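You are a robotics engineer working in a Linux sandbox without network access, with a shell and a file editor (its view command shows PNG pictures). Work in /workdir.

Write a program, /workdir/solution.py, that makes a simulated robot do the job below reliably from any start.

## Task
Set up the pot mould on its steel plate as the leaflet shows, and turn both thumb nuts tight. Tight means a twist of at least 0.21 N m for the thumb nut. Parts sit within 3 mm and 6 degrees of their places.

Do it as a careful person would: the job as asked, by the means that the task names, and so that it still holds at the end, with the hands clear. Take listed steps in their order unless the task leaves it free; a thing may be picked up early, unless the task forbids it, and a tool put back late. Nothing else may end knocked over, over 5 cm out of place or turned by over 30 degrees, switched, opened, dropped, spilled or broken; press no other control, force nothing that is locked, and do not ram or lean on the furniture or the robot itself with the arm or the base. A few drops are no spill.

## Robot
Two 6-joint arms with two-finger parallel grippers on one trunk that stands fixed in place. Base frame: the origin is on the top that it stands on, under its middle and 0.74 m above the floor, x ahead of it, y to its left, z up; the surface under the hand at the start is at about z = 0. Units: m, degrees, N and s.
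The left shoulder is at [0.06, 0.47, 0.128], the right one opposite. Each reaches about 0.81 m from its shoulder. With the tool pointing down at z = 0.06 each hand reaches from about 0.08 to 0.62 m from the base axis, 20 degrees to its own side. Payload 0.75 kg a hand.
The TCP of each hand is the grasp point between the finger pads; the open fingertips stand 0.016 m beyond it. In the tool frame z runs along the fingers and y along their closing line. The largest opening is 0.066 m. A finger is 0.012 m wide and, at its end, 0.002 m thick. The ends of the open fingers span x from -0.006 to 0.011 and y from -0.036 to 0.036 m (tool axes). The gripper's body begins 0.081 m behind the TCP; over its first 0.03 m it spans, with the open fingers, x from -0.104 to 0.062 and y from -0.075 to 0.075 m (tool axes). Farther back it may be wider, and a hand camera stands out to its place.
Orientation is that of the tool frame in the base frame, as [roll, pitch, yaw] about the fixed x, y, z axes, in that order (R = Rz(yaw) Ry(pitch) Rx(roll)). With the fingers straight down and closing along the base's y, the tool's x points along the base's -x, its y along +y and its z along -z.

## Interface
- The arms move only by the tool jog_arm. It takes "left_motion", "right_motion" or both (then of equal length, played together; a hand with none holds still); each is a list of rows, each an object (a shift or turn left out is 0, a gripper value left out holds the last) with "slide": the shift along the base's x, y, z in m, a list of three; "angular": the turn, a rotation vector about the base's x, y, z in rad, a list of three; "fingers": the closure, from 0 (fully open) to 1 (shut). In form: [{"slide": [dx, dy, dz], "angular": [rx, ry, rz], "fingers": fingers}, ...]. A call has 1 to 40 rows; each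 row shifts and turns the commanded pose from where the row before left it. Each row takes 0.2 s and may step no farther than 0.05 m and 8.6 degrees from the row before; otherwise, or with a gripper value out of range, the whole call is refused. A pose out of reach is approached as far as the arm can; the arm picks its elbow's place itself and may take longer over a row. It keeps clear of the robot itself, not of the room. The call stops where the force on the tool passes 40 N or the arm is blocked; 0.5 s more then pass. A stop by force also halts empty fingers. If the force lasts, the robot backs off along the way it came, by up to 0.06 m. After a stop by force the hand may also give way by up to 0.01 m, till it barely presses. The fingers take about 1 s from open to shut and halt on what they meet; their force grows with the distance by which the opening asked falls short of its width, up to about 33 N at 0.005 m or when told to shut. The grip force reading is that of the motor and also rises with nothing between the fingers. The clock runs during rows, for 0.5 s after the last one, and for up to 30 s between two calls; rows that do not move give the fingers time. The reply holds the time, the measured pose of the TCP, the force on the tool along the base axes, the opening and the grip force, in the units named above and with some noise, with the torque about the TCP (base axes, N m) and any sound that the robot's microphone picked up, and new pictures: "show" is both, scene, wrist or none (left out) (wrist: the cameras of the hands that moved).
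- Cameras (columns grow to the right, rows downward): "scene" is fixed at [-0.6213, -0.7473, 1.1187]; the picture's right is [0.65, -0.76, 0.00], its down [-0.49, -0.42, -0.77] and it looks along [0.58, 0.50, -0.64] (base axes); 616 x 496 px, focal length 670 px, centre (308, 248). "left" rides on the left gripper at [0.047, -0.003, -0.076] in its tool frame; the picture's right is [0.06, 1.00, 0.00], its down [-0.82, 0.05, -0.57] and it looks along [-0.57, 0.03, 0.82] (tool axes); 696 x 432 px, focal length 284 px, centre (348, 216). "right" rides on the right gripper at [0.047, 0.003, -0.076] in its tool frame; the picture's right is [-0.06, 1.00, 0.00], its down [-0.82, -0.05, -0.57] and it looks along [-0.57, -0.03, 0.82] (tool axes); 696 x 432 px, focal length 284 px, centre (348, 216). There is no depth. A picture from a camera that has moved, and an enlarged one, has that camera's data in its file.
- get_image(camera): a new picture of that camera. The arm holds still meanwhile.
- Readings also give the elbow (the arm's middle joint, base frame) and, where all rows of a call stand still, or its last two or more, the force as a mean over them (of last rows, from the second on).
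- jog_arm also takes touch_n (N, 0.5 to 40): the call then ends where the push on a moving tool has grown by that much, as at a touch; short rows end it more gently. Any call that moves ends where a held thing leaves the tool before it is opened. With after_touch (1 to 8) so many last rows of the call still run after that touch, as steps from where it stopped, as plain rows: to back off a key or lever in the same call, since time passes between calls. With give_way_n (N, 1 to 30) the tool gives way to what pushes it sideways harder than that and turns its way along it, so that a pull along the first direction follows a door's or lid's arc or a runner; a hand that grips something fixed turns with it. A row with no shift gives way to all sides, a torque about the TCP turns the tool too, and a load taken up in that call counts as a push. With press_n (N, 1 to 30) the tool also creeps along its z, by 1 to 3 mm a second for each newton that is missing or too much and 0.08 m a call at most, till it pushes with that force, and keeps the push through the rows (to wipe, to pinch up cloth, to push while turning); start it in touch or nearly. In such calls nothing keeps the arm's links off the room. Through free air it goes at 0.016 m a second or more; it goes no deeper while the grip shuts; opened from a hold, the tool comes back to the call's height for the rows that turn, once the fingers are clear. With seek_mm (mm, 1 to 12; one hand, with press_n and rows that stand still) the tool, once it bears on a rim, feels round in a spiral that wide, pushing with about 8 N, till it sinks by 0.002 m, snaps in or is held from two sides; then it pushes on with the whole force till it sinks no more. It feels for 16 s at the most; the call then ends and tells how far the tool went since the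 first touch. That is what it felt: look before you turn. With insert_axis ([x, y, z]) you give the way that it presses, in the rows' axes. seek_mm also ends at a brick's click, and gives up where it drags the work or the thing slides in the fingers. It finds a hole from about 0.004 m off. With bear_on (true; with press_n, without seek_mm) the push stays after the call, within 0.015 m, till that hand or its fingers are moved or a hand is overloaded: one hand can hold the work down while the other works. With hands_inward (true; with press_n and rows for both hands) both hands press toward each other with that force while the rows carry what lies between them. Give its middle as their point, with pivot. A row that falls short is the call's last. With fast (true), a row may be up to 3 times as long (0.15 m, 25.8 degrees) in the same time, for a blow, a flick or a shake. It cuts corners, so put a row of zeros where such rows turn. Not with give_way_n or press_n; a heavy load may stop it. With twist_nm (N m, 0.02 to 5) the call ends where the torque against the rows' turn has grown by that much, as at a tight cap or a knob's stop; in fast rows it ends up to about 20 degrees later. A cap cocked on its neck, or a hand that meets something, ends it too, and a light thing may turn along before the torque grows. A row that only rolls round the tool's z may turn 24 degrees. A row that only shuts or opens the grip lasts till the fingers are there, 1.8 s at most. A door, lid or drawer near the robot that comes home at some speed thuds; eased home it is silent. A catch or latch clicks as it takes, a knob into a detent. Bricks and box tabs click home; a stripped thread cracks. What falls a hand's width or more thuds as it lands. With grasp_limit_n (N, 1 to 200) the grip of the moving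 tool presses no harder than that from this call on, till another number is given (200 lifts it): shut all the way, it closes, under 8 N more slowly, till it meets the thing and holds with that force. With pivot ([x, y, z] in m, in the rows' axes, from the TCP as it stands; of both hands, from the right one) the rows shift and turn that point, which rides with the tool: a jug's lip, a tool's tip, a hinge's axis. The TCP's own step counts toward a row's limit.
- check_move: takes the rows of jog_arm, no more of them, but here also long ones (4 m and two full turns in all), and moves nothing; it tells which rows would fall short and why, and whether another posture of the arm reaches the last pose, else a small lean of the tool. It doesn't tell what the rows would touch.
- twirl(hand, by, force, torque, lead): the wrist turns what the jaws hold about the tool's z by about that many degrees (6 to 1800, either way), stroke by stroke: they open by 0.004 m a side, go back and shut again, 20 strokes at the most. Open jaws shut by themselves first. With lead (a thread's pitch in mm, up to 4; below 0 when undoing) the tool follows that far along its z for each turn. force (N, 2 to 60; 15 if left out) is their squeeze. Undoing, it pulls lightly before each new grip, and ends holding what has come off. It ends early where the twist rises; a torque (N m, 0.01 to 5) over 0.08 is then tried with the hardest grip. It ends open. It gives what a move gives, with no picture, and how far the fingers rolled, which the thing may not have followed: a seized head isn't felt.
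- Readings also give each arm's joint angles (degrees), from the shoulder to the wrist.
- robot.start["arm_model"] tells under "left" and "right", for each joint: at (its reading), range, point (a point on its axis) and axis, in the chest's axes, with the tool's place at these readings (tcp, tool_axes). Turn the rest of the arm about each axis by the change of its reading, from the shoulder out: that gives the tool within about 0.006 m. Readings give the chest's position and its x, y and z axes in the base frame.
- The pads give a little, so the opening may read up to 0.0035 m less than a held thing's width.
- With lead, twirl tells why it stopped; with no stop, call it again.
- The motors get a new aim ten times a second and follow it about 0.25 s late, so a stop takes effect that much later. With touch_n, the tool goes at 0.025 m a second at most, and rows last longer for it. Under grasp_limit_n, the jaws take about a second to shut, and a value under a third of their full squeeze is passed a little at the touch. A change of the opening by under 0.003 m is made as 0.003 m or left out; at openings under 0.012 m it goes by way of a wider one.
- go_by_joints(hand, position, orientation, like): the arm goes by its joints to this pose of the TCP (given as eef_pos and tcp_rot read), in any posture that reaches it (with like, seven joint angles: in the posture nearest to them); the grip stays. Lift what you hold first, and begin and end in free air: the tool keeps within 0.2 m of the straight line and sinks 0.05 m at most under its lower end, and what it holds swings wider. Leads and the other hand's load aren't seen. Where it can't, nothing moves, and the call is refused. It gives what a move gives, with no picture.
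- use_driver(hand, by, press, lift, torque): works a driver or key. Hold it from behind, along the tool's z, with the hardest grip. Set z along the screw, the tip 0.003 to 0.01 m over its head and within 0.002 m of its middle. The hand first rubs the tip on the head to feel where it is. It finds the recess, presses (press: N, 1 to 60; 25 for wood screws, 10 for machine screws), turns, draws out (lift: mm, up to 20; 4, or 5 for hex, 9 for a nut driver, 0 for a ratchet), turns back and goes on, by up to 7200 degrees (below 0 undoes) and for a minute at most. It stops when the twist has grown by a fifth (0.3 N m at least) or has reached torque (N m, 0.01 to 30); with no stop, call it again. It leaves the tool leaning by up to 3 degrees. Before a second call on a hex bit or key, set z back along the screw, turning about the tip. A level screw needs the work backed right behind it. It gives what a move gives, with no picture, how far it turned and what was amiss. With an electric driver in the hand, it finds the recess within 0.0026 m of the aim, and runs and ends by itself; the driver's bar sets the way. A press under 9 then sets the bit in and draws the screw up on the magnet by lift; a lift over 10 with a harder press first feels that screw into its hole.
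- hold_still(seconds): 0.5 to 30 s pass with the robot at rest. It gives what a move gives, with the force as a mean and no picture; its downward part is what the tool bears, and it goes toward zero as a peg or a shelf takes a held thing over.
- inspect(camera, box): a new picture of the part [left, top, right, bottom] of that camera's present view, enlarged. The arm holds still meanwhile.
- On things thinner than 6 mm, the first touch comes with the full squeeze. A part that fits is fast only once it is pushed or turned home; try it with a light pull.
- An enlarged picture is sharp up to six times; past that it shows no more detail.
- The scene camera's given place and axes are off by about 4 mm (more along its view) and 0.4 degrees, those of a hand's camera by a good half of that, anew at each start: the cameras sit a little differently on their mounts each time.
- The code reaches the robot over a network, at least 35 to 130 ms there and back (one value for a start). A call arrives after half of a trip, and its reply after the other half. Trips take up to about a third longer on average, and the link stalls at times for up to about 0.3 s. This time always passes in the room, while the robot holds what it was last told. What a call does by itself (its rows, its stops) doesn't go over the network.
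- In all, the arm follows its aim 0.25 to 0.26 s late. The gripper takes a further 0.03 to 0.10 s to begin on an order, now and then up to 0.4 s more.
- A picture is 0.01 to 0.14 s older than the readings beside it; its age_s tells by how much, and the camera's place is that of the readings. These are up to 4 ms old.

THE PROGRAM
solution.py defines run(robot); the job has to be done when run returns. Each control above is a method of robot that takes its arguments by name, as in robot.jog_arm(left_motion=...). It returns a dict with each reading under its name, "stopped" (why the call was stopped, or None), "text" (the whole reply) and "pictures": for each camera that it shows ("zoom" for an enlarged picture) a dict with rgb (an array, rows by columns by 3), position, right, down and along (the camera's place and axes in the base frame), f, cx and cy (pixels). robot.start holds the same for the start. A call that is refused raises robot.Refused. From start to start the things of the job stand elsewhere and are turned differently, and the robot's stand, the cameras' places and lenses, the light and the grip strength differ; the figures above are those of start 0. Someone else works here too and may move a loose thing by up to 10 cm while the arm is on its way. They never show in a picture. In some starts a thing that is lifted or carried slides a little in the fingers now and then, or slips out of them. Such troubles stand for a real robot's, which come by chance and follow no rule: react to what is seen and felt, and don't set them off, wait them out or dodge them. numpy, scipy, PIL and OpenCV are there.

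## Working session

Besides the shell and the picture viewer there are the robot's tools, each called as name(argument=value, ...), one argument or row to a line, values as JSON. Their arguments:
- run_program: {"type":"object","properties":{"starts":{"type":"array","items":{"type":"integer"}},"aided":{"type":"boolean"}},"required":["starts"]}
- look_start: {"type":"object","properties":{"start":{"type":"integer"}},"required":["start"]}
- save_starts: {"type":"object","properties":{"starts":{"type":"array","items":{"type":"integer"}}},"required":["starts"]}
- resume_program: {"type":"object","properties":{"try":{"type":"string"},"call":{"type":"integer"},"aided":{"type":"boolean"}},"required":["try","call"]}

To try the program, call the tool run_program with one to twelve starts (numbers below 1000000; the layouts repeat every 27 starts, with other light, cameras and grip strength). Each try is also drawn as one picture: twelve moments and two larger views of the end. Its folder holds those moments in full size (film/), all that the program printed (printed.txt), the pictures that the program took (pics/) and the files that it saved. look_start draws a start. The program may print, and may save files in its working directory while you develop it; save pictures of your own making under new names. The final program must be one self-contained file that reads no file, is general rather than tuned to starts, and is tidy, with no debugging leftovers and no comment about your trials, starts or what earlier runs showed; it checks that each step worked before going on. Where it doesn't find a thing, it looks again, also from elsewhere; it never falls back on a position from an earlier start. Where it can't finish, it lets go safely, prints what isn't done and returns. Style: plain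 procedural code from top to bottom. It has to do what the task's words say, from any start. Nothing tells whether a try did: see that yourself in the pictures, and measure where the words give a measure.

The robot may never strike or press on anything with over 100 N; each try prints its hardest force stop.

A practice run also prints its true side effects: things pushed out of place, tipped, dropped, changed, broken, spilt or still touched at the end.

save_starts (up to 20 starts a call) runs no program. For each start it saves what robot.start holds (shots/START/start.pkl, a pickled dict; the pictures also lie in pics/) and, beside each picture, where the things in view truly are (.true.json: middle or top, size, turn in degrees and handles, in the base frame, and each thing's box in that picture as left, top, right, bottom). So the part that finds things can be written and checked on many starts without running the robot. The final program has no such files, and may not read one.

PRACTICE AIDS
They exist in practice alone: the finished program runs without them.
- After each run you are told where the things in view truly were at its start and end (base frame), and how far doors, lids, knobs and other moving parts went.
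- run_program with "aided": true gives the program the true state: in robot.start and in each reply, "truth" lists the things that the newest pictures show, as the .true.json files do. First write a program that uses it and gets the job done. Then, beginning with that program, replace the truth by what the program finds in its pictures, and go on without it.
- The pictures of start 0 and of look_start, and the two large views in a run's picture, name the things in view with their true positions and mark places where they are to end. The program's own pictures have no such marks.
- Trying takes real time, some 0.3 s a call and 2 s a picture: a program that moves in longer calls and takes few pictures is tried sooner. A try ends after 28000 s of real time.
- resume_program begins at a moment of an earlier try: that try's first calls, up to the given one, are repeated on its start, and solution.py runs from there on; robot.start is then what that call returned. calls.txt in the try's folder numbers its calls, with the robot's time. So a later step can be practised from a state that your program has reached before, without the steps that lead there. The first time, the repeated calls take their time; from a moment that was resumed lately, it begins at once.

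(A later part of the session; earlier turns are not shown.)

```bash
cd /workdir && cat src/job.py
```

```text
# ---------------------------------------------------------------- moving one part

TIPS = np.array([(-8, 0, 16), (12, 0, 16)]) * MM
# The height over the plate's foot at which each kind first meets the mould on its way down.
ENTRY = {"core": 0.022, "long wall": 0.016, "end wall": 0.072, "collar": 0.072, "bar": 0.102, "pin": 0.086, "nut": 0.102}
# How nearly (mm) each kind has to be lined up for that, along and across itself.
AIM = {"core": (1, 1), "long wall": (0.7, 0.6), "end wall": (1, 0.4), "collar": (0.8, 0.8), "bar": (0.6, 0.6),
       "pin": (0.6, 0.6), "nut": (0.6, 0.6)}


def hang(thing, parent):
    thing["T"], thing["parent"] = (pose() if parent is None else inv(world(parent))) @ world(thing), parent


def foot_of(part):
    """The corners of the part's foot, in the frame that it hangs on."""
    x, y = 0.85 * part["shape"]["corners"][:, :2].max(0)
    return carry(part["T"], [(-x, -y, 0), (-x, y, 0), (x, -y, 0), (x, y, 0)])


def post_watcher(arm, part, end, rise, postures):
    """Bring the other hand to where it sees the part's end from the side and is clear of these postures of the arm."""
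    watcher = other_arm(arm)
    low, high = part["shape"]["corners"].min(0), part["shape"]["corners"].max(0)
    points = carry(end, [(x, 0, z) for x in (low[0], 0, high[0]) for z in (rise - 0.02, rise, rise + 0.7 * high[2])])
    heading = outward(watcher, end[:3, 3])
    if high[0] > 0.03:
        askew = (heading - yaw_of(end)) % 180 - 90
        heading -= askew - np.clip(askew, -45, 45)
    planned = [body for q in postures for body in arm_bodies(arm, q)]
    for _ in range(2):
        q = viewpoint(watcher, points, 0.27, 35, heading, standing() + planned + arm_bodies(arm))
        if q is not None and travel(watcher, q):
            return
        make_way(arm, arm_bodies(watcher))
    make_way(watcher, planned)


def take(arm, part, plan):
    """Grip the part and lift it. Tells whether the hand has it."""
    grip, planned_at = plan["T"], world(part)
    reach(arm, plan["up"][-1], FULL_OPENING)
    if not look_at_part(arm, part):
        part["failures"].append(((arm["side"], plan["number"]), planned_at))
        part["T"] = planned_at
        forget(part)
    if not all_in_place(arm):
        return False
    change = gap(planned_at, world(part))
    if np.linalg.norm(change[:3]) > 0.006 or np.linalg.norm(change[3:]) > 0.1:
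        return False
    goal = world(part) @ grip
    depth = min(corners_of(part)[:, 2].max() - carry(goal, TIPS)[:, 2].min(), 0.012 * len(plan["up"]) - 0.03)
    top = off_part(goal, 0.012 * (len(plan["up"]) - 1))
    set_fingers(arm, plan["opening"])
    there = (slide(arm, off_part(goal, depth + 0.016), learn=1.0) and settle(arm, off_part(goal, depth + 0.006), TIPS, gauge(goal, 1.2, 0.7))
             and dip(arm, goal))
    log("  at grip", there, fmt(gap(goal, arm["hand"]["T"])))  #DEV
    if there:
        set_fingers(arm, 0)
    log("  gripped", arm["opening"], fmt(gap(goal, arm["hand"]["T"])))  #DEV
    if not there or abs(arm["opening"] - plan["width"] + 0.001) > 0.004:
        part["failures"].append(((arm["side"], plan["number"]), planned_at))
        set_fingers(arm, plan["opening"])
        slide(arm, top)
        return False
    part["origin"] = world(part)
    hang(part, arm["hand"])
    part["T"] = nudged(inv(grip), gap(inv(grip), part["T"]) * (1, 0, 1, 0, 1, 0))
    arm["held"] = part
    slide(arm, off_part(goal, 0.015), 0.004)
    slide(arm, top, learn=1.0)
    log("  lifted", arm["opening"], fmt(gap(top, arm["hand"]["T"])))  #DEV
    return True


def lower(arm, goal):
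    """Go down to the goal, and a little beyond it, till something holds the hand up."""
    start = aimed_pose(arm)
    way = gap(start, goal)
    z, lag = start[2, 3], arm["hand"]["T"][2, 3] - start[2, 3]
    while (left := arm["hand"]["T"][2, 3] - goal[2, 3]) > -0.0015:
        z -= 0.0045
        aim = nudged(start, way * min((start[2, 3] - z) / np.clip(-way[2], 1e-4, 0.015), 1))
        aim[2, 3] = z
        went = dip(arm, aim)
        behind = arm["hand"]["T"][2, 3] - z
        log("   lower", f"{(z - goal[2, 3]) * 1e3:.1f} lag {lag * 1e3:.1f}", fmt(gap(aim, arm["hand"]["T"])), CELL["reply"][arm["side"] + "_wrist_force"])  #DEV
        if not went or behind - lag > (0.004 if left < 0.004 else 0.006):
            break
        lag += np.clip(behind - lag, -0.001, 0.0005)


def let_go(arm, part, opening, rise):
    hang(part, None)
    arm["held"] = None
    start = aimed_pose(arm)
    set_fingers(arm, opening)
    slide(arm, off_part(start, 0.03), 0.004)
    slide(arm, off_part(start, rise), learn=1.0)


def look_in_hand(arm, part):
    """Measure the held part, which may have slid or swung between the pads. Tells whether it was seen."""
    by_faces = "wall" in part["kind"] and abs(part["T"][1, 1]) > 0.9
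    doubt, before = spread((1, 0.05, 1), (0.003, 1, 0.1)) if by_faces else spread(2, 2), part["T"]
    droops = ranged(4 * (part["kind"] == "collar"), 2)
    for step in (1, 2.5):
        slid = pose_grid(before, PAD, ranged(8, 1) * step, [0], ranged(10, 1) * step, droops * step, ranged(14, 1) * step, [0])
        if look_at_work(arm, part, (before[None], doubt), (slid, doubt)):
            return True
        part["T"] = before
    return False


def place_for(part, plan):
    """Where the part is to go, by what was last seen of the mould."""
    places = seats_for(part["kind"]) if plan["seated"] else [plan["end"]]
    return min(places, key=lambda place: np.linalg.norm(gap(place, plan["end"])))


def goal_over(arm, part, plan, height):
    """The hand's pose that holds the part this high over its place. If that is far from the plan, its way is checked anew."""
    place, grip = place_for(part, plan), inv(part["T"])
    change = gap(plan["end"] @ plan["T"], place @ grip)
    if np.linalg.norm(change[:3]) > 0.008 or np.linalg.norm(change[3:]) > 0.09:
        way = way_up(arm["side"], part, lifted(place, plan["fall"]), grip, arm["opening"], -0.002, 0.048)
        log("  changed", fmt(change), bool(way))  #DEV
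        watcher = arm_bodies(other_arm(arm))
        if not way or any(room_at(arm["side"], q, gripper_balls(arm["opening"]), watcher, 0.01) < -0.002 for q in way):
            raise Failed(f"the {part['kind']} has slid too far in the fingers")
    return lifted(place, height) @ grip


def line_up(arm, part, plan, height):
    """Hold the part this high over its place, by sight."""
    allowed = gauge(plan["end"], *(AIM[part["kind"]] if plan["seated"] else (1, 1) if lean_of(plan["end"]) > 1 else (2.5, 2.5)))
    goal = goal_over(arm, part, plan, height)
    slide(arm, lifted(goal, 0.01), learn=1.0)
    for attempt in range(4):
        if not any(settle(arm, goal, foot_of(part), allowed) for _ in range(2)):
            raise Failed(f"something holds the {arm['side']} arm up")
        if not look_in_hand(arm, part) and plan["seated"]:
            raise Failed(f"the {part['kind']} can't be made out in the fingers")
        goal = goal_over(arm, part, plan, height)
        miss = sideways_miss(arm, goal, foot_of(part), allowed)
        log("  line up", fmt(gap(pose(), inv(place_for(part, plan)) @ lifted(world(part), -height))), f"miss {miss:.2f}")  #DEV
        if miss < 1.2 + 0.3 * attempt:
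            break


def enter(arm, part, mouth):
    """Dip the part, lined up, into its seat, whose mouth is at this height. Tells whether its whole foot went in."""
    depth = world(part)[2, 3] - mouth + 0.0048
    for step in (depth, 0.004):
        if not dip(arm, lifted(aimed_pose(arm), -step)):
            break
        look_in_hand(arm, part)
        depths = mouth - carry(arm["hand"]["T"], foot_of(part))[:, 2]
        log("  dip", part["kind"], (depths * 1e3).round(1), fmt(gap(pose(), inv(place_for(part, {"seated": True, "end": world(part)})) @ world(part))))  #DEV
        if depths.min() > 0.003:
            return True
        if np.ptp(depths) > 0.003:
            break
    return False


def sits_at(part, place):
    """Whether the part has gone all the way down to this place."""
    off = inv(place) @ world(part)
    aside = np.linalg.norm((carry(off, part["shape"]["middle"]) - part["shape"]["middle"])[:2])
    if part["kind"] == "nut":
        return aside < 0.003 and off[2, 3] < 0.004 and lean_of(off) < 9
    corners = part["shape"]["corners"]
    in_line = part["kind"] == "pin" or abs(yaw_of(off)) < 4
    return aside < 0.0035 and abs(carry(off, corners) - corners)[:, 2].max() < 0.0026 and lean_of(off) < 4 and in_line


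def levelled(part, place):
    """The part's pose with the height and lean of this place."""
    middle = part["shape"]["middle"]
    T = pose(carry(part["T"], middle), turn((0, 0, gap(place, part["T"])[5])) @ place[:3, :3]) @ pose(-middle)
    return lifted(T, place[2, 3] - T[2, 3])


def push_to_rim(arm, wall, place):
    """Move the long wall outward along the floor of the recess, so that the end walls find room."""
    for _ in range(4):
        inward = carry(inv(place) @ arm["hand"]["T"], foot_of(wall))[:, 1].mean()
        log("  inward", round(inward * 1e3, 1))  #DEV
        if inward < 0:
            break
        dip(arm, pose(-place[:3, 1] * 0.002) @ aimed_pose(arm))
        look_in_hand(arm, wall)
    ease_off(arm)


def bring_down(arm, part, plan):
    """Lower the part to its place, or in one go to the height from which it slides there."""
    if plan["fall"]:
        if world(part)[2, 3] > plan["end"][2, 3] + plan["fall"] + 0.01:
            dip(arm, lifted(place_for(part, plan), plan["fall"] - 0.002) @ inv(part["T"]))
            log("  held at", fmt(gap(pose(), inv(place_for(part, plan)) @ world(part))))  #DEV
        return
    for _ in range(3):
        lower(arm, place_for(part, plan) @ inv(part["T"]))
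        ease_off(arm)
        look_in_hand(arm, part)
        log("  held at", fmt(gap(pose(), inv(place_for(part, plan)) @ world(part))))  #DEV
        if world(part)[2, 3] < plan["end"][2, 3] + 0.004:
            break
    if plan["seated"] and part["kind"] == "long wall":
        push_to_rim(arm, part, place_for(part, plan))


def put(arm, part, plan):
    """Carry the part to the plan's end and set it there."""
    kind, posted = part["kind"], other_arm(arm)["aim"]
    rise = ENTRY[kind] - plan["end"][2, 3] if plan["seated"] else 0.0
    reach(arm, plan["down"][-1])
    if other_arm(arm)["aim"] is not posted:
        post_watcher(arm, part, plan["end"], rise, [plan["down"][0]])
    look_in_hand(arm, part)
    for _ in range(10):
        line_up(arm, part, plan, rise + 0.004)
        if not plan["seated"] or enter(arm, part, ENTRY[kind]):
            break
        slide(arm, lifted(aimed_pose(arm), 0.02), 0.004)
        look_in_hand(arm, part)
    else:
        raise Failed(f"the {kind} doesn't go into its seat")
    bring_down(arm, part, plan)
    end = place_for(part, plan)
    let_go(arm, part, plan["free"], 0.012 * (len(plan["down"]) - 1))
    heights, near = np.arange(0, max(world(part)[2, 3] - end[2, 3], 0) / MM + 3), end[:3, 3]
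    part["T"] = end if plan["seated"] else levelled(part, end)
    level = pose_grid(part["T"], near, ranged(2, 0.5), ranged(2, 0.5), [0], [0], [0], ranged(3, 1))
    askew = pose_grid(part["T"], near, ranged(2, 1), ranged(2, 1), heights, [0], [0], ranged(3, 1.5))
    seen = look_at_work(arm, part, (level, UPRIGHT_SPREAD if lean_of(end) < 1 else spread(2, 2)), (askew, spread(2, 2)))
    log("  RESULT", kind, seen, sits_at(part, end), fmt(gap(pose(), inv(end) @ part["T"])), spy(part, True))  #DEV
    part["fell"] = not seen or lean_of(part["T"]) > 4
    if not seen:
        forget(part)
    elif not plan["seated"]:
        part["T"] = levelled(part, end)


# ---------------------------------------------------------------- turning a nut

NUT_SEAT, NUT_RISE, THREAD_PITCH = 0.086, 0.04, 0.00125
NUT_TWIST = 0.33


def hand_on_nut(nut, heading, tilt, height):
    middle = np.r_[world(nut)[:2, 3], height + (16 + 0.02 * abs(tilt)) * MM]
    return pose(middle) @ spin("z", heading) @ spin("y", tilt) @ spin("x", 180) @ pose((0, 0, -PAD[2]))


def plan_strokes(nut):
    """The hand, its tilt and the range of its headings for turning the nut."""
    bodies, gripper, options = standing(nut), gripper_balls(FULL_OPENING), []
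    for side, tilt in itertools.product(ARMS, TILTS):
        sweep = []
        for heading in range(0, 720, 5):
            low, high = (reachable(side, hand_on_nut(nut, heading, tilt, NUT_SEAT + rise)) for rise in (0, NUT_RISE))
            usable = low is not None and high is not None and room_at(side, low, gripper, bodies) > 0.002
            if sweep and (not usable or abs(low - sweep[-1][1]).max() > 0.5):
                span = sweep[-1][0] - sweep[0][0]
                if span >= 50:
                    cost = (tilt / 25) ** 2 + 2 / (span // 45) + np.mean([strain(q) for _, q in sweep])
                    options.append((cost, side, tilt, sweep[0][0], sweep[-1][0]))
                sweep = []
            if usable:
                sweep.append((heading, low))
    if not options:
        raise Failed("no hand can turn the nut")
    return min(options)[1:]


def look_at_nut(arm, nut):
    guesses = pose_grid(nut["T"], nut["T"][:3, 3], [0], [0], ranged(6, 1), [0], [0], ranged(21, 3))
    if not look_at_work(arm, nut, (guesses, spread((0.05, 0.05, 2), (0.003, 0.003, 4)))):
        nut["doubted"] = nut["fell"] = True
        raise Failed("a nut isn't on its stud")


def swing(arm, nut, tilt, start, stop, rise=0.0, **stops):
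    """Lead the hand round the nut's axis from one heading to another, on the nut or this far over it."""
    height, shares = world(nut)[2, 3], np.linspace(0, 1, int(abs(stop - start) / 10) + 2)[1:]
    sink = THREAD_PITCH * max(start - stop, 0) / 360
    poses = [hand_on_nut(nut, start + (stop - start) * k, tilt, max(height - sink * k, NUT_SEAT) + rise) for k in shares]
    return move(arm, [joints_to(arm, T) for T in poses], 0.03 if rise else 0.012, 0.0, turning=bool(tilt or rise), **stops)


def grip_nut(arm, nut, heading, tilt):
    """Come down on the nut and grip it by two flats. Tells whether the fingers have it so."""
    goal = hand_on_nut(nut, heading, tilt, world(nut)[2, 3])
    slide(arm, lifted(goal, 0.024), learn=1.0)
    if not settle(arm, lifted(goal, 0.014), TIPS, gauge(goal, 0.8, 1)) or not dip(arm, goal):
        return False
    if not tilt:
        arm["way"] = np.zeros(6)
        move(arm, [joints_to(arm, goal)], learn=0.0, turning=False)
    set_fingers(arm, 0)
    log("   nut gripped", arm["opening"], fmt(gap(goal, arm["hand"]["T"])))  #DEV
    return abs(arm["opening"] - GRIPS["nut"][0]["width"] + 0.0008) < 0.0012


def twist_home(arm, nut, tilt, heading, last, running):
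    """Turn the nut in small steps while the wrist's twist grows. Gives the heading and whether it got tight."""
    width, twists = arm["opening"], [0]
    while heading - 2 >= last and len(twists) < 25:
        swing(arm, nut, tilt, heading, heading - 2)
        heading -= 2
        twists.append(-arm["twist"] - running)
        log("   twist", round(heading), round(twists[-1], 2), arm["opening"], fmt(gap(hand_on_nut(nut, heading, tilt, world(nut)[2, 3]), arm["hand"]["T"])))  #DEV
        if min(twists[-2:]) > NUT_TWIST or (arm["opening"] > width + 0.0004 and max(twists) > 0.8 * NUT_TWIST):
            return heading, True
    return heading, False


def tighten(nut):
    """Turn the nut down its stud, stroke by stroke, till the wrist feels it tight."""
    side, tilt, last, first = plan_strokes(nut)
    log("PLAN tighten", side, tilt, last, first)  #DEV
    arm, running, near, tight, heading = ARMS[side], [0.1], False, False, first
    above = reachable(side, hand_on_nut(nut, first, tilt, NUT_SEAT + NUT_RISE))
    sweep = [reachable(side, hand_on_nut(nut, heading, tilt, NUT_SEAT)) for heading in range(last, first + 1, 5)]
    post_watcher(arm, nut, world(nut), 0, [above] + sweep[::5] + sweep[-1:])
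    reach(arm, above, FULL_OPENING)
    for _ in range(12 + 3000 // (first - last - 25)):
        look_at_nut(arm, nut)
        height, start = world(nut)[2, 3], first - (first - yaw_of(world(nut)) - 22.5) % 45
        log("  nut at", round(height * 1e3, 1), round(yaw_of(world(nut))), spy(nut))  #DEV
        if tight and height < NUT_SEAT + 0.0012:
            nut["tight"] = True
            log("  RESULT tighten", fmt(gap(pose(), nut["T"])), spy(nut, True))  #DEV
            return
        swing(arm, nut, tilt, heading, start, NUT_SEAT + NUT_RISE - height)
        heading, tight = start, False
        if grip_nut(arm, nut, start, tilt):
            if near:
                heading, tight = twist_home(arm, nut, tilt, start, last, np.median(running))
                near = heading - 2 < last and -arm["twist"] > np.median(running) + 0.1
            else:
                near = not swing(arm, nut, tilt, start, last, twist_nm=0.15)
                running += [-arm["twist"]] * (not near)
                heading = last + (yaw_of(arm["hand"]["T"]) - last + 10) % 360 - 10
                log("   stroke", round(start), round(heading), near, round(-arm["twist"], 2), arm["opening"], fmt(gap(hand_on_nut(nut, heading, tilt, height), arm["hand"]["T"])))  #DEV
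        set_fingers(arm, FULL_OPENING)
        height = max(height - THREAD_PITCH * (start - heading) / 360, NUT_SEAT)
        nut["T"] = inv(CELL["plate"]["T"]) @ flat(*world(nut)[:2, 3], heading - 22.5, height)
        slide(arm, hand_on_nut(nut, heading, tilt, NUT_SEAT + NUT_RISE), 0.006)
    raise Failed("a nut doesn't come tight")


# ---------------------------------------------------------------- the job

ORDER = ("core", "long wall", "end wall", "collar", "bar", "pin", "nut")
SEATS = {"core": [flat(0, 0, yaw, 0.01) for yaw in (0, 180)],
         "long wall": [spin("z", yaw) @ flat(0, -0.0462, 0, 0.01) for yaw in (0, 180)],
         "collar": [flat(0, 0, yaw, 0.0395) for yaw in (0, 180)],
         "bar": [flat(0, 0, yaw, 0.072) for yaw in (0, 180)],
         "pin": [flat(x, 0, yaw, 0.0435) for x in (-0.026, 0.026) for yaw in range(0, 360, 30)],
         "nut": [flat(x, 0, yaw, 0.094) for x in (-0.108, 0.108) for yaw in range(0, 360, 45)]}


def seated(kind):
    return [thing for thing in THINGS if thing["kind"] == kind and thing["parent"] is CELL["plate"]]


def groove_seats():
    """The end walls' places between the grooves of the long walls, as these stand."""
    grooves = np.array([sorted(carry(wall["T"], [(-0.066, 0.004, 0.04), (0.066, 0.004, 0.04)]).tolist())
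                        for wall in seated("long wall")])
    return [flat(*(a + b)[:2] / 2, np.degrees(np.arctan2(*(b - a)[1::-1])) + yaw, 0.01)
            for a, b in zip(*grooves) for yaw in (0, 180)]


def seats_for(kind):
    """The free seats for this kind, in the base frame."""
    seats = groove_seats() if kind == "end wall" else SEATS[kind]
    return [CELL["plate"]["T"] @ seat for seat in seats
            if all(np.linalg.norm(gap(seat, thing["T"])[:2]) > 0.02 for thing in seated(kind))]


def take_seat(part):
    """Count the part to the mould if it sits in one of the free seats. Tells whether it does."""
    seats = [seat for seat in seats_for(part["kind"]) if sits_at(part, seat)]
    if seats:
        seat = min(seats, key=lambda place: np.linalg.norm(gap(place, part["T"])))
        part.update(T=seat if part["kind"] == "end wall" else levelled(part, seat), fell=False)
        hang(part, CELL["plate"])
    return bool(seats)


def lies_on_plate(part):
    return (abs(carry(inv(CELL["plate"]["T"]) @ world(part), part["shape"]["points"])[:, :2]) < (0.13, 0.08)).all(1).any()


def move_one(parts, seats):
    """Make the next move that brings one of these parts to one of the seats or, without seats, to a free spot."""
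    kind = parts[0]["kind"]
    plans = [(plan_move(part, seats), part) for part in parts]
    plans = [(plan, part) for plan, part in plans if plan]
    if not plans:
        for part in parts:
            part.update(doubted=True, failures=[], fell=part["fell"] or lies_on_plate(part))
        raise Failed(f"no hand can bring the {kind} to its seat")
    plan, part = min(plans, key=lambda pair: pair[0]["cost"])
    arm, origin = ARMS[plan["side"]], world(part)
    log("PLAN", kind, plan["side"], "seated" if plan["seated"] else "transfer", f"tilt {180 - lean_of(plan['T']):.0f} cost {plan['cost']:.1f} grip {(carry(plan['T'], PAD) * 1e3).round()}", world(part)[:3, 3].round(3), plan["end"][:3, 3].round(3), plan["end"][2, :3].round(1))  #DEV
    rise = ENTRY[kind] - plan["end"][2, 3] if plan["seated"] else 0
    post_watcher(arm, part, plan["end"], rise, [plan[way][k] for way in ("up", "down") for k in (0, -1)])
    try:
        if take(arm, part, plan):
            put(arm, part, plan)
    except Failed:
        part["failures"].append(((plan["side"], plan["number"]), origin))
        raise


def next_step():
    """Do the next thing that the job needs. Tells whether there was one."""
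    if not all(known(thing) for thing in THINGS):
        survey()
        return True
    loose = [thing for kind in ORDER for thing in THINGS if thing["kind"] == kind and thing["parent"] is None]
    due = [part for part in loose if part["kind"] == loose[0]["kind"]]
    if any(take_seat(part) for part in due):
        return True
    strays = sorted(filter(lies_on_plate, loose), key=lambda part: -middle_of(part)[2])
    slack = [nut for nut in seated("nut") if not nut["tight"]]
    if strays:
        move_one(strays[:1], seats_for(due[0]["kind"]) if len(strays) == 1 and strays[0]["kind"] == due[0]["kind"] else [])
    elif slack:
        tighten(slack[0])
    elif due:
        move_one(due, seats_for(due[0]["kind"]))
    return bool(slack or loose)


# ---------------------------------------------------------------- setbacks

def back_out(arm):
    """Take the hand straight up, with what it holds, over all the parts."""
    if not arm["held"]:
        set_fingers(arm, min(max(arm["opening"], 0.012) + 0.008, FULL_OPENING))
    lowest = corners_of(*arm["fingers"].values(), *[arm["held"]] * bool(arm["held"]))[:, 2].min()
    for rise in np.arange(OVER_PARTS - lowest, 0, -0.02):
        if reachable(arm["side"], off_part(aimed_pose(arm), rise)) is not None:
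            slide(arm, off_part(aimed_pose(arm), rise), 0.005)
            break


def set_down(arm):
    """Put what the hand holds back where it was, or on a free spot, and if need be turned as it hangs."""
    part = arm["held"]
    look_in_hand(arm, part)
    origin, grip, free = part["origin"], inv(part["T"]), min(arm["opening"] + 0.01, FULL_OPENING)
    spots = [origin] if room_between(load_balls(part["shape"], origin), standing()) > 0.005 else []
    for rest in (origin, world(part)):
        spots += [spot for group in itertools.islice(free_spots(part, [rest]), 100) for spot in group]
    for spot in spots:
        down = way_up(arm["side"], part, spot, grip, free, 0.0005, 0.048)
        if down:
            log("PLAN set down", part["kind"], spot[:3, 3].round(3), spot[2, :3].round(2))  #DEV
            post_watcher(arm, part, spot, 0, [down[0], down[-1]])
            put(arm, part, {"T": grip, "end": spot, "down": down, "free": free, "seated": False, "fall": 0.0})
            return
    raise Failed(f"there is no room for the {part['kind']}")


def recover():
    """Free the hands, and forget the places that are in doubt. What stood on a doubted part has to be found anew as well."""
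    for arm in ARMS.values():
        back_out(arm)
    for arm in ARMS.values():
        if arm["held"]:
            set_down(arm)
    for kind, later in zip(ORDER, range(1, len(ORDER))):
        if any(part["doubted"] for part in seated(kind)):
            for part in (part for other in ORDER[later:] for part in seated(other)):
                part["doubted"] = part["fell"] = True
    for thing in reversed(THINGS):
        if thing["doubted"]:
            forget(thing)


def assemble():
    """Work through the job. After a setback, go on from what is then seen."""
    setbacks, upset = 0, False
    for _ in range(120):
        checkpoint()  #DEV
        try:
            if upset:
                recover()
                upset = False
            elif not next_step():
                return
        except (Failed, CELL["robot"].Refused, np.linalg.LinAlgError) as trouble:
            log("SETBACK", trouble)  #DEV
            setbacks, upset = setbacks + 1, True
            if setbacks > 12:
                raise
    raise Failed("the parts don't stay in their seats")


def withdraw(arm):
    """Lower what the hand still holds till it bears on something, let it go, and raise the arm."""
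    part = arm["held"]
    if part:
        lower(arm, lifted(arm["hand"]["T"], -corners_of(part)[:, 2].min()))
        let_go(arm, part, min(arm["opening"] + 0.01, FULL_OPENING), 0.04)
    back_out(arm)
    make_way(arm, arm_bodies(other_arm(arm)))


# ---------------------------------------------------------------- from the start to the end

def begin(robot):
    start = robot.start
    THINGS[:] = [dict(node(None, SHAPES[kind]), kind=kind, last=None, fell=False, doubted=False, tight=False, failures=[])
                 for kind in KINDS]
    CELL.update({"robot": robot, "fixtures": node(pose(), FIXTURES), "plate": THINGS[0], "sightings": [],
                 "floor": OVER_ALL, "back limit": 0.9, "side limit": SIDE_WALL - 0.02})
    ARMS.update({side: new_arm(side, start) for side in SHOULDER})
    cameras = {"scene": node(camera_pose(start["pictures"]["scene"])), **{side: ARMS[side]["camera"] for side in ARMS}}
    CELL["lenses"] = {name: make_view(start["pictures"][name], cameras[name]) for name in cameras}


def get_bearings():
    """Find the plate and the leaflet, and learn both arms' errors."""
    plate, leaflet = THINGS[:2]
    views = first_look()
    for arm in ARMS.values():
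        make_way(other_arm(arm), arm_bodies(arm))
        views += calibrate(arm)
    log("calibrated", CELL["misfit"], CELL["plate"]["T"][:3, 3].round(4), yaw_of(CELL["plate"]["T"]), [np.degrees(a["errors"][:6]).round(1) for a in ARMS.values()])  #DEV
    fit_thing(views, leaflet, 24, spread(4, 1))
    CELL["back limit"], CELL["plate axis"] = corners_of(leaflet)[:, 0].max(), plate["T"][:3, 0]


def run(robot):
    begin(robot)
    troubles = (Failed, robot.Refused, np.linalg.LinAlgError)
    try:
        get_bearings()
        assemble()
    except troubles as trouble:
        print("Stopped:", trouble)
        log("FAILED", trouble)  #DEV
    for arm in ARMS.values():
        try:
            withdraw(arm)
        except troubles as trouble:
            print(f"The {arm['side']} arm stays where it is:", trouble)
    undone = [f"seat the {part['kind']}" for part in THINGS if part["kind"] in ORDER and part["parent"] is not CELL["plate"]]
    undone += ["tighten the nut" for part in THINGS if part["kind"] == "nut" and not part["tight"]]
    print("Not done: " + ", ".join(undone) if undone else "The mould is set up and both nuts are tight.")
```

```bash
cd /workdir && cat src/plan.py; grep -n "GUARD" src/*.py | head; cat src/dev.py; cat ev.sh
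```

```text
# ---------------------------------------------------------------- choosing grips and viewpoints

PAD = np.array([2, 0, 6]) * MM
SIGHT_LEAN = 10
TILTS = (0, -10, 10, -20, 20, -28, 28, -36, 36, -45, 45)
SIDE_TILTS = [side + tilt for side in (90, -90) for tilt in (0, -15, 15, -30, 30)]
NUT_FLATS = np.arange(22.5, 360, 45)
# The turns that stand a part on end, or in which the round kinds lie.
ON_END = {"nut": [spin("x", 90) @ spin("z", side) for side in NUT_FLATS], "pin": [spin("y", 85)]}


def grips_on(width, release, places, headings=(0, 180), roll=0, cost=0.0, tilts=TILTS):
    """Tool poses in a part's frame with the pads' middle at these places, coming from its top rolled about its x.

    width lies between the pads, and the further opening release frees the part."""
    return [{"T": pose(np.array(place) * MM) @ spin("x", roll) @ spin("z", heading) @ spin("y", tilt) @ spin("x", 180)
             @ pose(-PAD), "width": width * MM, "free": min((width + release) * MM, FULL_OPENING),
             "cost": cost + abs(spin("z", heading)[:3, 0] @ place) / 22 + (((tilt + 45) % 90 - 45) / 25) ** 2}
            for place in places for heading in headings for tilt in tilts]


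def along(xs, y, z):
    return [(sign * x, y, z) for x in xs for sign in ((1, -1) if x else (1,))]


def grips_all_round(width, height, depth, inset, xs):
    """The grips on the bottom and the sides of a block that has fallen over."""
    return (grips_on(width, 10, along(xs, 0, depth), roll=180)
            + grips_on(height, 10, along(xs, inset, height / 2), roll=-90)
            + grips_on(height, 10, along(xs, -inset, height / 2), roll=90))


GRIPS = {
    "core": grips_on(56, 10, along((0, 20, 38), 0, 33)) + grips_all_round(56, 46, 13, 12, (0, 25)),
    "long wall": grips_on(12, 7, along((0, 15, 30, 50, 68), 0, 50)) + grips_all_round(12, 62, 12, 4, (0, 25, 50)),
    "end wall": grips_on(10, 6, along((0, 12, 30), 0, 54)) + grips_all_round(10, 62, 10, 5, (0, 22)),
    "collar": (grips_on(7.9, 5, [place for y in (0, -15, 15, -32, 32) for place in along([82.65], y, 12)], (90, 270))
               + grips_on(31.9, 8, [(0, -68.65, 12), (0, 68.65, 12)], cost=1)
               + grips_on(24, 8, [(0, -73, 10), (0, 73, 10)], (90, 270), cost=3)),
    "bar": grips_on(26, 10, along((0, 15, 45, 70), 0, 12)) + grips_all_round(26, 14, 2, 10, (0, 20, 45)),
    "pin": grips_on(17.8, 10, [(0, 0, 57)], range(0, 360, 30)) + grips_on(17.8, 10, [(0, 0, 50)], tilts=SIDE_TILTS),
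    "nut": (grips_on(29.6, 9, [(0, 0, 17)], NUT_FLATS) + grips_on(29.6, 9, [(0, 0, 8)], NUT_FLATS, 180)
            + grips_on(29.6, 9, [(0, 0, 12)], NUT_FLATS, tilts=SIDE_TILTS)),
}

# These kinds are let go this far over their seats, to slide down by themselves: a hand would tip the long walls.
FALL = {"end wall": 0.042, "collar": 0.0255}


def strain(q):
    """A cost that grows as the joints near the ends of their ranges."""
    slack = np.degrees(np.minimum(q - LOWEST_JOINTS, HIGHEST_JOINTS - q))
    return (np.maximum(1 - slack / 18, 0) ** 2).sum() + (q[3] / 1.5) ** 2 + 0.2 * (q[5] / np.pi) ** 2


def off_part(tool, distance):
    """The tool's pose moved upward along the faces of its fingers."""
    way = np.array([0, 0, 1]) - tool[2, 1] * tool[:3, 1]
    return pose(tool[:3, 3] + distance * way / np.linalg.norm(way), tool[:3, :3])


def way_up(side, part, place, grip, opening, room, rise):
    """The joints from the grip on a part at this place up into the open, or None if that way isn't clear."""
    gripper, bodies = gripper_balls(opening), standing(part)
    loaded = np.r_[gripper, gripper_balls(FULL_OPENING), load_balls(part["shape"], inv(grip))]
    path = []
    for height in np.arange(0, 0.19, 0.012):
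        q = reachable(side, off_part(place @ grip, height))
        if q is None or room_at(side, q, gripper, bodies) < min(room + 0.05 * height, TRAVEL_ROOM):
            return None
        path.append(q)
        if (height >= rise and room_at(side, q, loaded, bodies) >= TRAVEL_ROOM
                and room_between(moved_balls(tool_pose(side, q), gripper), [node(place, part["shape"])]) >= TRAVEL_ROOM):
            return path
    return None


def standoff(tool, grip):
    """How far the tool has to stay back from this pose to keep its fingertips off the table."""
    tips = [(x, y, 0.016) for x in (-0.004, 0.01) for y in (-grip["free"] / 2, grip["free"] / 2)]
    return max(0.002 - carry(tool, tips)[:, 2].min(), 0) / -tool[2, 2]


def failed_grips(part, place):
    """The hands and grips that have failed on the part at about this place."""
    return [grip for grip, T in part["failures"] if np.linalg.norm(gap(T, place) * (1, 1, 1, 0.05, 0.05, 0.05)) < 0.015]


def best_move(part, start, ends, most_cost=20, seated=False):
    """The easiest way for one hand to take the part from the start to one of the ends, or None."""
    options, failed, fall = [], failed_grips(part, start), seated * FALL.get(part["kind"], 0.0)
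    for side, (number, grip) in itertools.product(ARMS, enumerate(GRIPS[part["kind"]])):
        tool = start @ grip["T"]
        usable = tool[2, 2] < -0.55 and grip["cost"] < most_cost and (side, number) not in failed
        first = reachable(side, lifted(tool, 0.05)) if usable else None
        for end in ends if first is not None else ():
            there = end @ grip["T"]
            last = reachable(side, lifted(there, 0.05)) if there[2, 2] < -0.6 and abs(there[2, 1]) < 0.1 else None
            if last is not None and (back := np.ceil(max(standoff(tool, grip), standoff(there, grip)) / MM)) < 8:
                total = grip["cost"] + strain(first) + strain(last) + 0.1 * abs(first[5] - last[5]) + (back / 6) ** 2
                options.append((total + 3 * abs(tool[2, 1]), side, number, back, end))
    options.sort(key=lambda option: option[0])
    best = {"cost": most_cost}
    for spare, room, least_back, extra in ((0.016, 0.005, 0, 0), (0.008, 0.002, 0, 1), (0.008, 0.001, 5, 3))[:2 + part["fell"]]:
        ways = part["ways"].setdefault((start.tobytes(), spare), {})
        for cost, side, number, back, end in options[:400]:
            if cost + extra >= best["cost"]:
                break
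            grip, back = GRIPS[part["kind"]][number], max(back, least_back)
            T, opening = grip["T"] @ pose((0, 0, -back * MM)), min(grip["width"] + spare, FULL_OPENING)
            if (side, number, back) not in ways:
                clear = room_between(moved_balls(T, HAND_BALLS), [node(pose(), part["shape"])]) > 0.004
                ways[side, number, back] = clear and way_up(side, part, start, T, opening, room, 0.06)
            down = ways[side, number, back] and way_up(side, part, lifted(end, fall), T, grip["free"], 0.0008, 0.048)
            if down:
                best = dict(grip, T=T, cost=cost + extra, side=side, number=number, end=end, opening=opening,
                            up=ways[side, number, back], down=down, seated=seated, fall=fall)
    return best if "side" in best else None


def free_spots(part, rests):
    """Groups of places on the table with room for the part in these turns and for the fingers, the handiest first."""
    bodies = standing(part)
    rests = on_table(np.array([pose(-rest[:3, :3] @ part["shape"]["middle"], rest[:3, :3]) for rest in rests]), part["shape"])
    around, all_alike = load_balls(part["shape"], rests[0]), part["kind"] in ON_END and lean_of(rests[0]) < 1
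    places = [np.array([x, y]) for x in np.arange(0.09, min(0.55, CELL["back limit"] - 0.1), 0.03)
              for y in np.arange(-0.33, 0.34, 0.03)]
    for x, y in sorted(places, key=lambda p: max(np.linalg.norm(p - shoulder[:2]) for shoulder in SHOULDER.values())):
        for yaw in (0,) if all_alike else (0, 45, 90, 135):
            if room_between(moved_balls(flat(x, y, yaw), around), bodies) > 0.02:
                yield [flat(x, y, yaw + more) @ rest for more in range(0, 360, 45 if all_alike else 180) for rest in rests]


def by_way_of(part, rests, ends, seated=False, best=None):
    """The move to a free spot, in one of these turns, that makes the way to the ends easiest, unless best is easier."""
    for count, spots in enumerate(itertools.islice(free_spots(part, rests), 400)):
        limit = (best["cost"] if best else 24) - 2.5
        if limit < 1 or (best and count * len(spots) > 120):
            break
        first = best_move(part, world(part), spots, limit)
        onward = first and (best_move(part, first["end"], ends, limit - first["cost"], seated) if ends else {"cost": 0})
        if onward:
            best = dict(first, cost=first["cost"] + onward["cost"] + 2.5)
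    return best


def plan_move(part, seats):
    """The next move of a part: to one of the seats, or to a spot from which that is easier. Without seats, to any spot.

    A part that lies on its side or its top is first stood on end, and if need be first moved into the open."""
    part["ways"] = {}
    best = by_way_of(part, [pose()], seats, True, best_move(part, world(part), seats, seated=True))
    on_end = ON_END.get(part["kind"], [spin("y", 90), spin("y", -90)])
    lying = max((spin("x", angle) for angle in (90, 180, 270)), key=lambda rest: rest[2] @ world(part)[2])
    for rests, onward in ((on_end, [pose()]), ([lying], on_end)):
        if not best and lean_of(world(part)) > 45:
            ends = [spot for spots in itertools.islice(free_spots(part, onward), 0, 24, 3) for spot in spots]
            best = by_way_of(part, rests, ends)
    return best


def outward(arm, point):
    """The heading from the arm's shoulder to the point."""
    return np.degrees(np.arctan2(*(point - SHOULDER[arm["side"]])[1::-1]))


def viewpoint(arm, points, distance, dip, heading, bodies, roll=0):
    """Joints at which the camera sees the points past its fingers, about from this distance, dip and heading."""
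    side, some, mount = arm["side"], carried_balls(arm), arm["camera"]["T"]
    middle, options = (points.min(0) + points.max(0)) / 2, []
    for swing, drop, stretch, twist in itertools.product((0, -18, 18, -40, 40, -75, 75), (0, -12, 12, -27, 27, 42),
                                                         (1, 0.8, 1.25), (0, -35, 35, -80, 80)):
        sight = pose(middle) @ spin("z", heading + swing) @ spin("y", 90 + dip + drop) @ pose((0, 0, -distance * stretch))
        tool = sight @ spin("z", roll + twist) @ spin("y", SIGHT_LEAN) @ pose(-mount[:3, 3])
        q = reachable(side, tool)
        if q is not None:
            cost = (swing / 30) ** 2 + (drop / 25) ** 2 + ((stretch - 1) / 0.3) ** 2 + (twist / 70) ** 2 + strain(q)
            options.append((cost, q, tool))
    tall = [body for body in bodies if corners_of(body)[:, 2].max() > 0.125]
    best = (np.inf, None)
    for cost, q, tool in sorted(options, key=lambda option: option[0])[:300]:
        if cost < best[0] and room_at(side, q, some, bodies, 0.015) >= TRAVEL_ROOM:
            lens = dict(CELL["lenses"][side], camera=node(tool @ mount))
            fingers = [node(tool @ finger["T"], finger["shape"]) for finger in arm["fingers"].values()]
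            seen = in_frame(lens, project(lens, points)[0], 8) & ~hidden((tool @ mount)[:3, 3], points, tall + fingers)
            if seen.any() and cost + 5 * (1 - seen.mean()) < best[0]:
                best = cost + 5 * (1 - seen.mean()), q
    return best[1]
src/room.py:73:    itself = min(room_between(tool, [node(frames[1], UPPER_ARM_SHAPE)]), room_between(tool[tool[:, 3] > 0], [GUARD]))
src/shapes.py:85:FIXTURES, GUARD = fixture_shape(), node(pose(), guard_shape())
import pickle, time
LOG=open('log.txt','w'); KEPT=[0]
def log(*a): print(f"[{CELL.get('time',0):.0f}]",*a,file=LOG,flush=True)
def fmt(d): return ' '.join(f'{x:5.1f}' for x in d[:3]*1e3)+' /'+' '.join(f'{x:5.1f}' for x in np.degrees(d[3:]))
def log_move(arm,rows,reply):
    odd=[l for l in reply['text'].split('\n') if not l.startswith(('left_','right_','time_s','chest','stops so far','hardest press','head pan')) and 'joints allow' not in l]
    if odd: log('  !!',arm['side'],len(rows),odd,reply[arm['side']+'_joint angles'])
def keep(view,targets,tag):
    im=np.clip(view['rgb'],0,255).astype(np.uint8).copy(); bodies=all_bodies(); cols=((0,255,0),(255,0,255),(0,255,255),(255,255,0))
    for k,t in enumerate(targets):
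        pts,tan=outline(view,t,bodies)
        if len(pts):
            for a in np.round(project(view,carry(world(t),pts))[0]).astype(int): im[a[1],a[0]]=cols[min(k,1)]
    KEPT[0]+=1; cv2.imwrite(f'k{KEPT[0]:03d}_{tag}.png',im[...,::-1]); LOG.write(f'k{KEPT[0]} ')
def spy(part,always=False):
    if part is None or 'truth' not in CELL['robot'].start or not(always or part['kind'] in SPY): return ''
    T=CELL['robot'].get_image(camera='scene')['truth']; m=middle_of(part)
    if not T: return 'TRUE ?'
    t=min(T,key=lambda t:np.linalg.norm(np.array(t['centre'])-m)+(0 if part['kind'].split()[0] in t['name'] else 1))
    return f"TRUE {t['name']} {t['centre']} yaw {t['yaw']} tilt {t['tilt']} {t['foot_top_z']}"
SPY=()

class Counting:
    def __init__(s,r,n=0): s.r=r; s.n=n; s.start=r.start; s.Refused=r.Refused
    def __getattr__(s,name):
        def call(**k):
            s.n+=1; return getattr(s.r,name)(**k)
        return call
def checkpoint():
    n=CELL['robot'].n; log('CK',n)
    cell={k:v for k,v in CELL.items() if k not in('robot','reply')}
    cell['lenses']={k:{a:b for a,b in v.items() if not isinstance(a,tuple) and a not in('rgb','tone')} for k,v in CELL['lenses'].items()}
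    for x in THINGS: x.pop('ways',None)
    pickle.dump((ARMS,THINGS,cell),open(f'ck{n}.pkl','wb'))
_run=run
RESUME=None
def run(robot):
    t0=time.time()
    try:
        if RESUME is None: _run(Counting(robot))
        else:
            a,t,c=pickle.load(open(f'/workdir/{RESUME[0]}/ck{RESUME[1]}.pkl','rb'))
            ARMS.update(a); THINGS[:]=t; CELL.update(c); CELL['robot']=Counting(robot,RESUME[1])
            for x in THINGS:
                x['shape']=SHAPES[x['kind']]
                for k,v in (('fell',False),('doubted',False),('tight',False),('failures',[]),('last',None)): x.setdefault(k,v)
            CELL.setdefault('side limit',0.58); CELL.setdefault('plate axis',np.array([1,0,0]))
            try: assemble()
            except Failed as e: print('Not done:',e); log('FAILED',e)
    finally:
        log('END real',round(time.time()-t0),'cpu',round(time.process_time()))
def dump(part,wide,close):
    strip=lambda vs:[{k:v for k,v in w.items() if k in('rgb','camera','f','centre','size','robot')} for w in vs]
    pickle.dump((THINGS,[t is part for t in THINGS].index(True),strip(wide),strip(close),CELL['back limit']),open(f'close{CELL["robot"].n}.pkl','wb'))
#!/bin/bash
# ev.sh run start [from_time] [to_time]
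grep -E "SETBACK|DROP|CLOSE|PLAN|changed|MOVED|PLATE|END|SURVEY|FAILED|RESULT.*(False)" runs/0$1_start$2/log.txt | sed -E 's/k[0-9]+ //g; s/ +/ /g; s/ grip \[[^]]*\]//; s/\[ /[/g' | awk -v a=${3:-110} -v b=${4:-99999} '{t=substr($1,2)+0; if(t>=a&&t<=b) print}' | grep -v "slipped out" | cut -c1-${W:-165}
```

```bash
cd /workdir && sed -n 55,89p src/shapes.py; grep -h -B3 -A3 "out of reach" runs/039_start73/log.txt runs/039_start76/log.txt runs/035_start67/log.txt | cut -c1-330 | head -50
```

```text
def finger_shape(s):
    """One finger in the tool frame, with its face at y = 0 and its back toward s."""
    def ring(x0, x1, y0, y1, z):
        return [(x0, s * y0, z), (x1, s * y0, z), (x1, s * y1, z), (x0, s * y1, z)]
    solids = [solid(ring(-1.5, 9.5, -0.3, 2, 16), ring(-24, 23, 3, 24, -42), True),
              solid(ring(-24, 27, 2, 26, -42), ring(-30, 33, 2, 28, -56), True),
              solid(ring(-30, 33, 2, 28, -56), ring(-30, 27, 2, 28, -81), True)]
    lines = [((9, 0, 15.6), (-0.95, 0, 15.55)), ((-0.95, 0, 15.55), (-19.1, s * 5.06, -34)),
             ((9, s * 1.24, 15.6), (17.5, s * 16.2, -24))]
    return make_shape(solids, lines=lines)


SHAPES = {
    "plate": plate_shape(),
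    "core": make_shape([block(-54, 54, -28, 28, 0, 46)], rings=[(-26, 5.7, 46), (26, 5.7, 46), (-40, 4.4, 0), (40, 4.4, 0)]),
    "long wall": long_wall_shape(),
    "end wall": make_shape(chamfered(-43.6, 43.6, -5, 5, 0, 62, 1.5)),
    "collar": collar_shape(),
    "bar": make_shape([block(-122, 122, -13, 13, 0, 14)],
                      rings=[(-108, 4.5, 14), (108, 4.5, 14), (-26, 5.4, 14), (26, 5.4, 14)]),
    "pin": make_shape([solid(circle(0, 3.5, 0, 10), circle(0, 5, 2, 10), True)], rods=[(0, 5, 2, 45), (0, 8.9, 45, 59.5)],
                      rings=[(0, 8.9, 45), (0, 8.8, 59.8)], painted=slice(2, 3)),
    "nut": make_shape([solid(circle(0, 16, 6, 8), circle(0, 16, 18, 8)), solid(circle(0, 10, 0, 16), circle(0, 10, 6, 16), True)],
                      rings=[(0, 4.2, 18)], painted=slice(1)),
    "holder": make_shape([block(-50, 50, -18, 18, 0, 22)], rings=[(-26, 6, 22), (26, 6, 22)]),
    "leaflet": leaflet_shape(),
}
FINGERS = {-1: finger_shape(-1), 1: finger_shape(1)}
FIXTURES, GUARD = fixture_shape(), node(pose(), guard_shape())
UPPER_ARM_SHAPE = make_shape([block(-22, 22, -54, 54, 0, 322), block(22, 85, -54, 54, 275, 322)], pitch=1000)
FOREARM_SHAPE = make_shape([block(-28, 28, -50, 50, -28, 200), block(-36, 36, -45, 45, 200, 330)], pitch=1000)
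HAND_SHAPE = make_shape([block(-36, 36, -75, 75, -130, -81), block(-36, 36, -42, 42, -220, -130),
                         block(-104, -36, -26, 26, -145, -81), block(36, 62, -15, 15, -111, -81)], pitch=1000)
[423]   work end wall   0.0   0.0   0.1 /  0.0   0.0   0.0 hand  -0.3  -0.1  -0.3 /  0.2  -0.1  -0.1 [0.88 0.88] [] [500.] []
k71 k72 [423]   line up   0.1  -1.0  -0.3 / -0.1   0.0   0.1 miss 0.41
[425]    lower -0.9 lag 0.1  -0.8   0.1   1.4 /  0.0   0.1   0.1 [-0.9, -9.0, 12.2]
[426]   !! left 2 ["left hand out of reach, approached as far as the arm can: row 1 (row 1: the arm would meet the robot's body; short by 0.004 m and 0.0 degrees)"] [87.5, 27.3, 0.0, 84.0, -0.6, 65.1, -2.8]
[427]    lower -5.4 lag 0.6  -0.6  -0.0   5.9 / -0.1   0.1   0.1 [-1.7, -8.2, 12.8]
[428]   !! left 2 ["left hand out of reach, approached as far as the arm can: row 1 (row 1: the arm would meet the robot's body; short by 0.007 m and 1.0 degrees)"] [87.5, 27.2, 0.0, 84.0, -0.6, 65.0, -2.8]
[429]   work end wall   0.2   0.0   0.0 /  0.0   0.2   0.1 hand  -0.0  -0.0   0.1 /  0.0   0.1   0.0 [0.87 0.87] [] [498.] []
k73 k74 [429]   held at   0.1  -0.7   0.5 / -0.2   0.1   0.1
[436]   work end wall   0.4   0.3   0.0 /  0.0  -0.0  -0.0 hand   0.3   0.8  -0.3 / -0.1   0.0  -0.0 [0.9  0.91] [] [542.] []
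--
[619]   look bar  -0.2   0.9   0.1 /  0.0   0.0   0.1 hand  -0.0   0.0  -2.0 / -0.1  -0.0  -0.0 0.99 239.0
k115 [627]    settle   1.2  -1.1  -1.2 /  0.1   0.1  -0.3 miss 1.69
[630]    settle  -0.4  -0.4  -0.7 /  0.4   0.0   0.4 miss 0.74
[632]   !! right 5 ["right hand out of reach, approached as far as the arm can: row 4 (row 4: the arm would meet the robot's body; short by 0.004 m and 0.0 degrees)"] [85.2, 31.6, 0.0, 84.2, -3.9, 63.1, -25.1]
[632]   at grip False  -0.9  -0.7   2.1 /  0.2   0.0   0.3
[632]   gripped 0.0422  -0.9  -0.7   2.1 /  0.2   0.0   0.3
[636] CK 345
--
[422]   look end wall  -0.8  -0.7   0.1 / -0.0  -0.0   0.2 hand  -0.0   0.0  -0.8 /  0.0   0.1  -0.0 0.69 257.0
k81 [429]    settle   1.1  -0.5   0.4 /  0.1  -0.2   0.3 miss 1.69
[432]    settle   0.5   0.2  -0.3 /  0.1  -0.0  -0.3 miss 0.81
[434]   !! right 6 ["right hand out of reach, approached as far as the arm can: row 4 (row 4: the arm would meet the robot's body; short by 0.005 m and 0.0 degrees)"]
[434]   at grip False  -0.8   0.1  11.4 /  0.1   0.0  -0.5
[434]   gripped 0.0257  -0.8   0.1  11.4 /  0.1   0.0  -0.5
[437] CK 253
--
[441]   look end wall  -0.1  -0.8   0.1 / -0.0  -0.0  -0.1 hand   0.0   0.0  -1.9 /  0.1   0.1   0.0 0.87 288.0
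k82 [448]    settle   1.4   0.1   1.5 /  0.3  -0.3   0.1 miss 2.09
[452]    settle   0.1   0.2   0.6 /  0.1   0.2   0.0 miss 0.23
[454]   !! right 6 ["right hand out of reach, approached as far as the arm can: row 5 (row 5: the arm would meet the robot's body; short by 0.004 m and 0.0 degrees)"]
[454]   at grip False  -0.1   0.0   4.4 /  0.1   0.2  -0.1
[454]   gripped 0.0257  -0.1   0.0   4.4 /  0.1   0.2  -0.1
[457] CK 264
--
[462]     guess 0.08   0.3 -63.3   0.1 /  0.0  -0.0   0.4 0.5 143.0
[462]   look end wall   0.0   0.6   0.1 / -0.0  -0.0   0.1 hand   0.0   0.1  -1.2 /  0.0   0.0  -0.0 0.81 245.0
k83 [469]    settle   0.5   0.3   0.1 /  0.0  -0.3   0.3 miss 0.98
[471]   !! right 6 ["right hand out of reach, approached as far as the arm can: row 5 (row 5: the arm would meet the robot's body; short by 0.005 m and 0.0 degrees)"]
[471]   at grip False   0.3  -0.3   8.0 /  0.0  -0.4   0.3
[471]   gripped 0.0257   0.3  -0.3   8.0 /  0.0  -0.4   0.3
[474] CK 274
```

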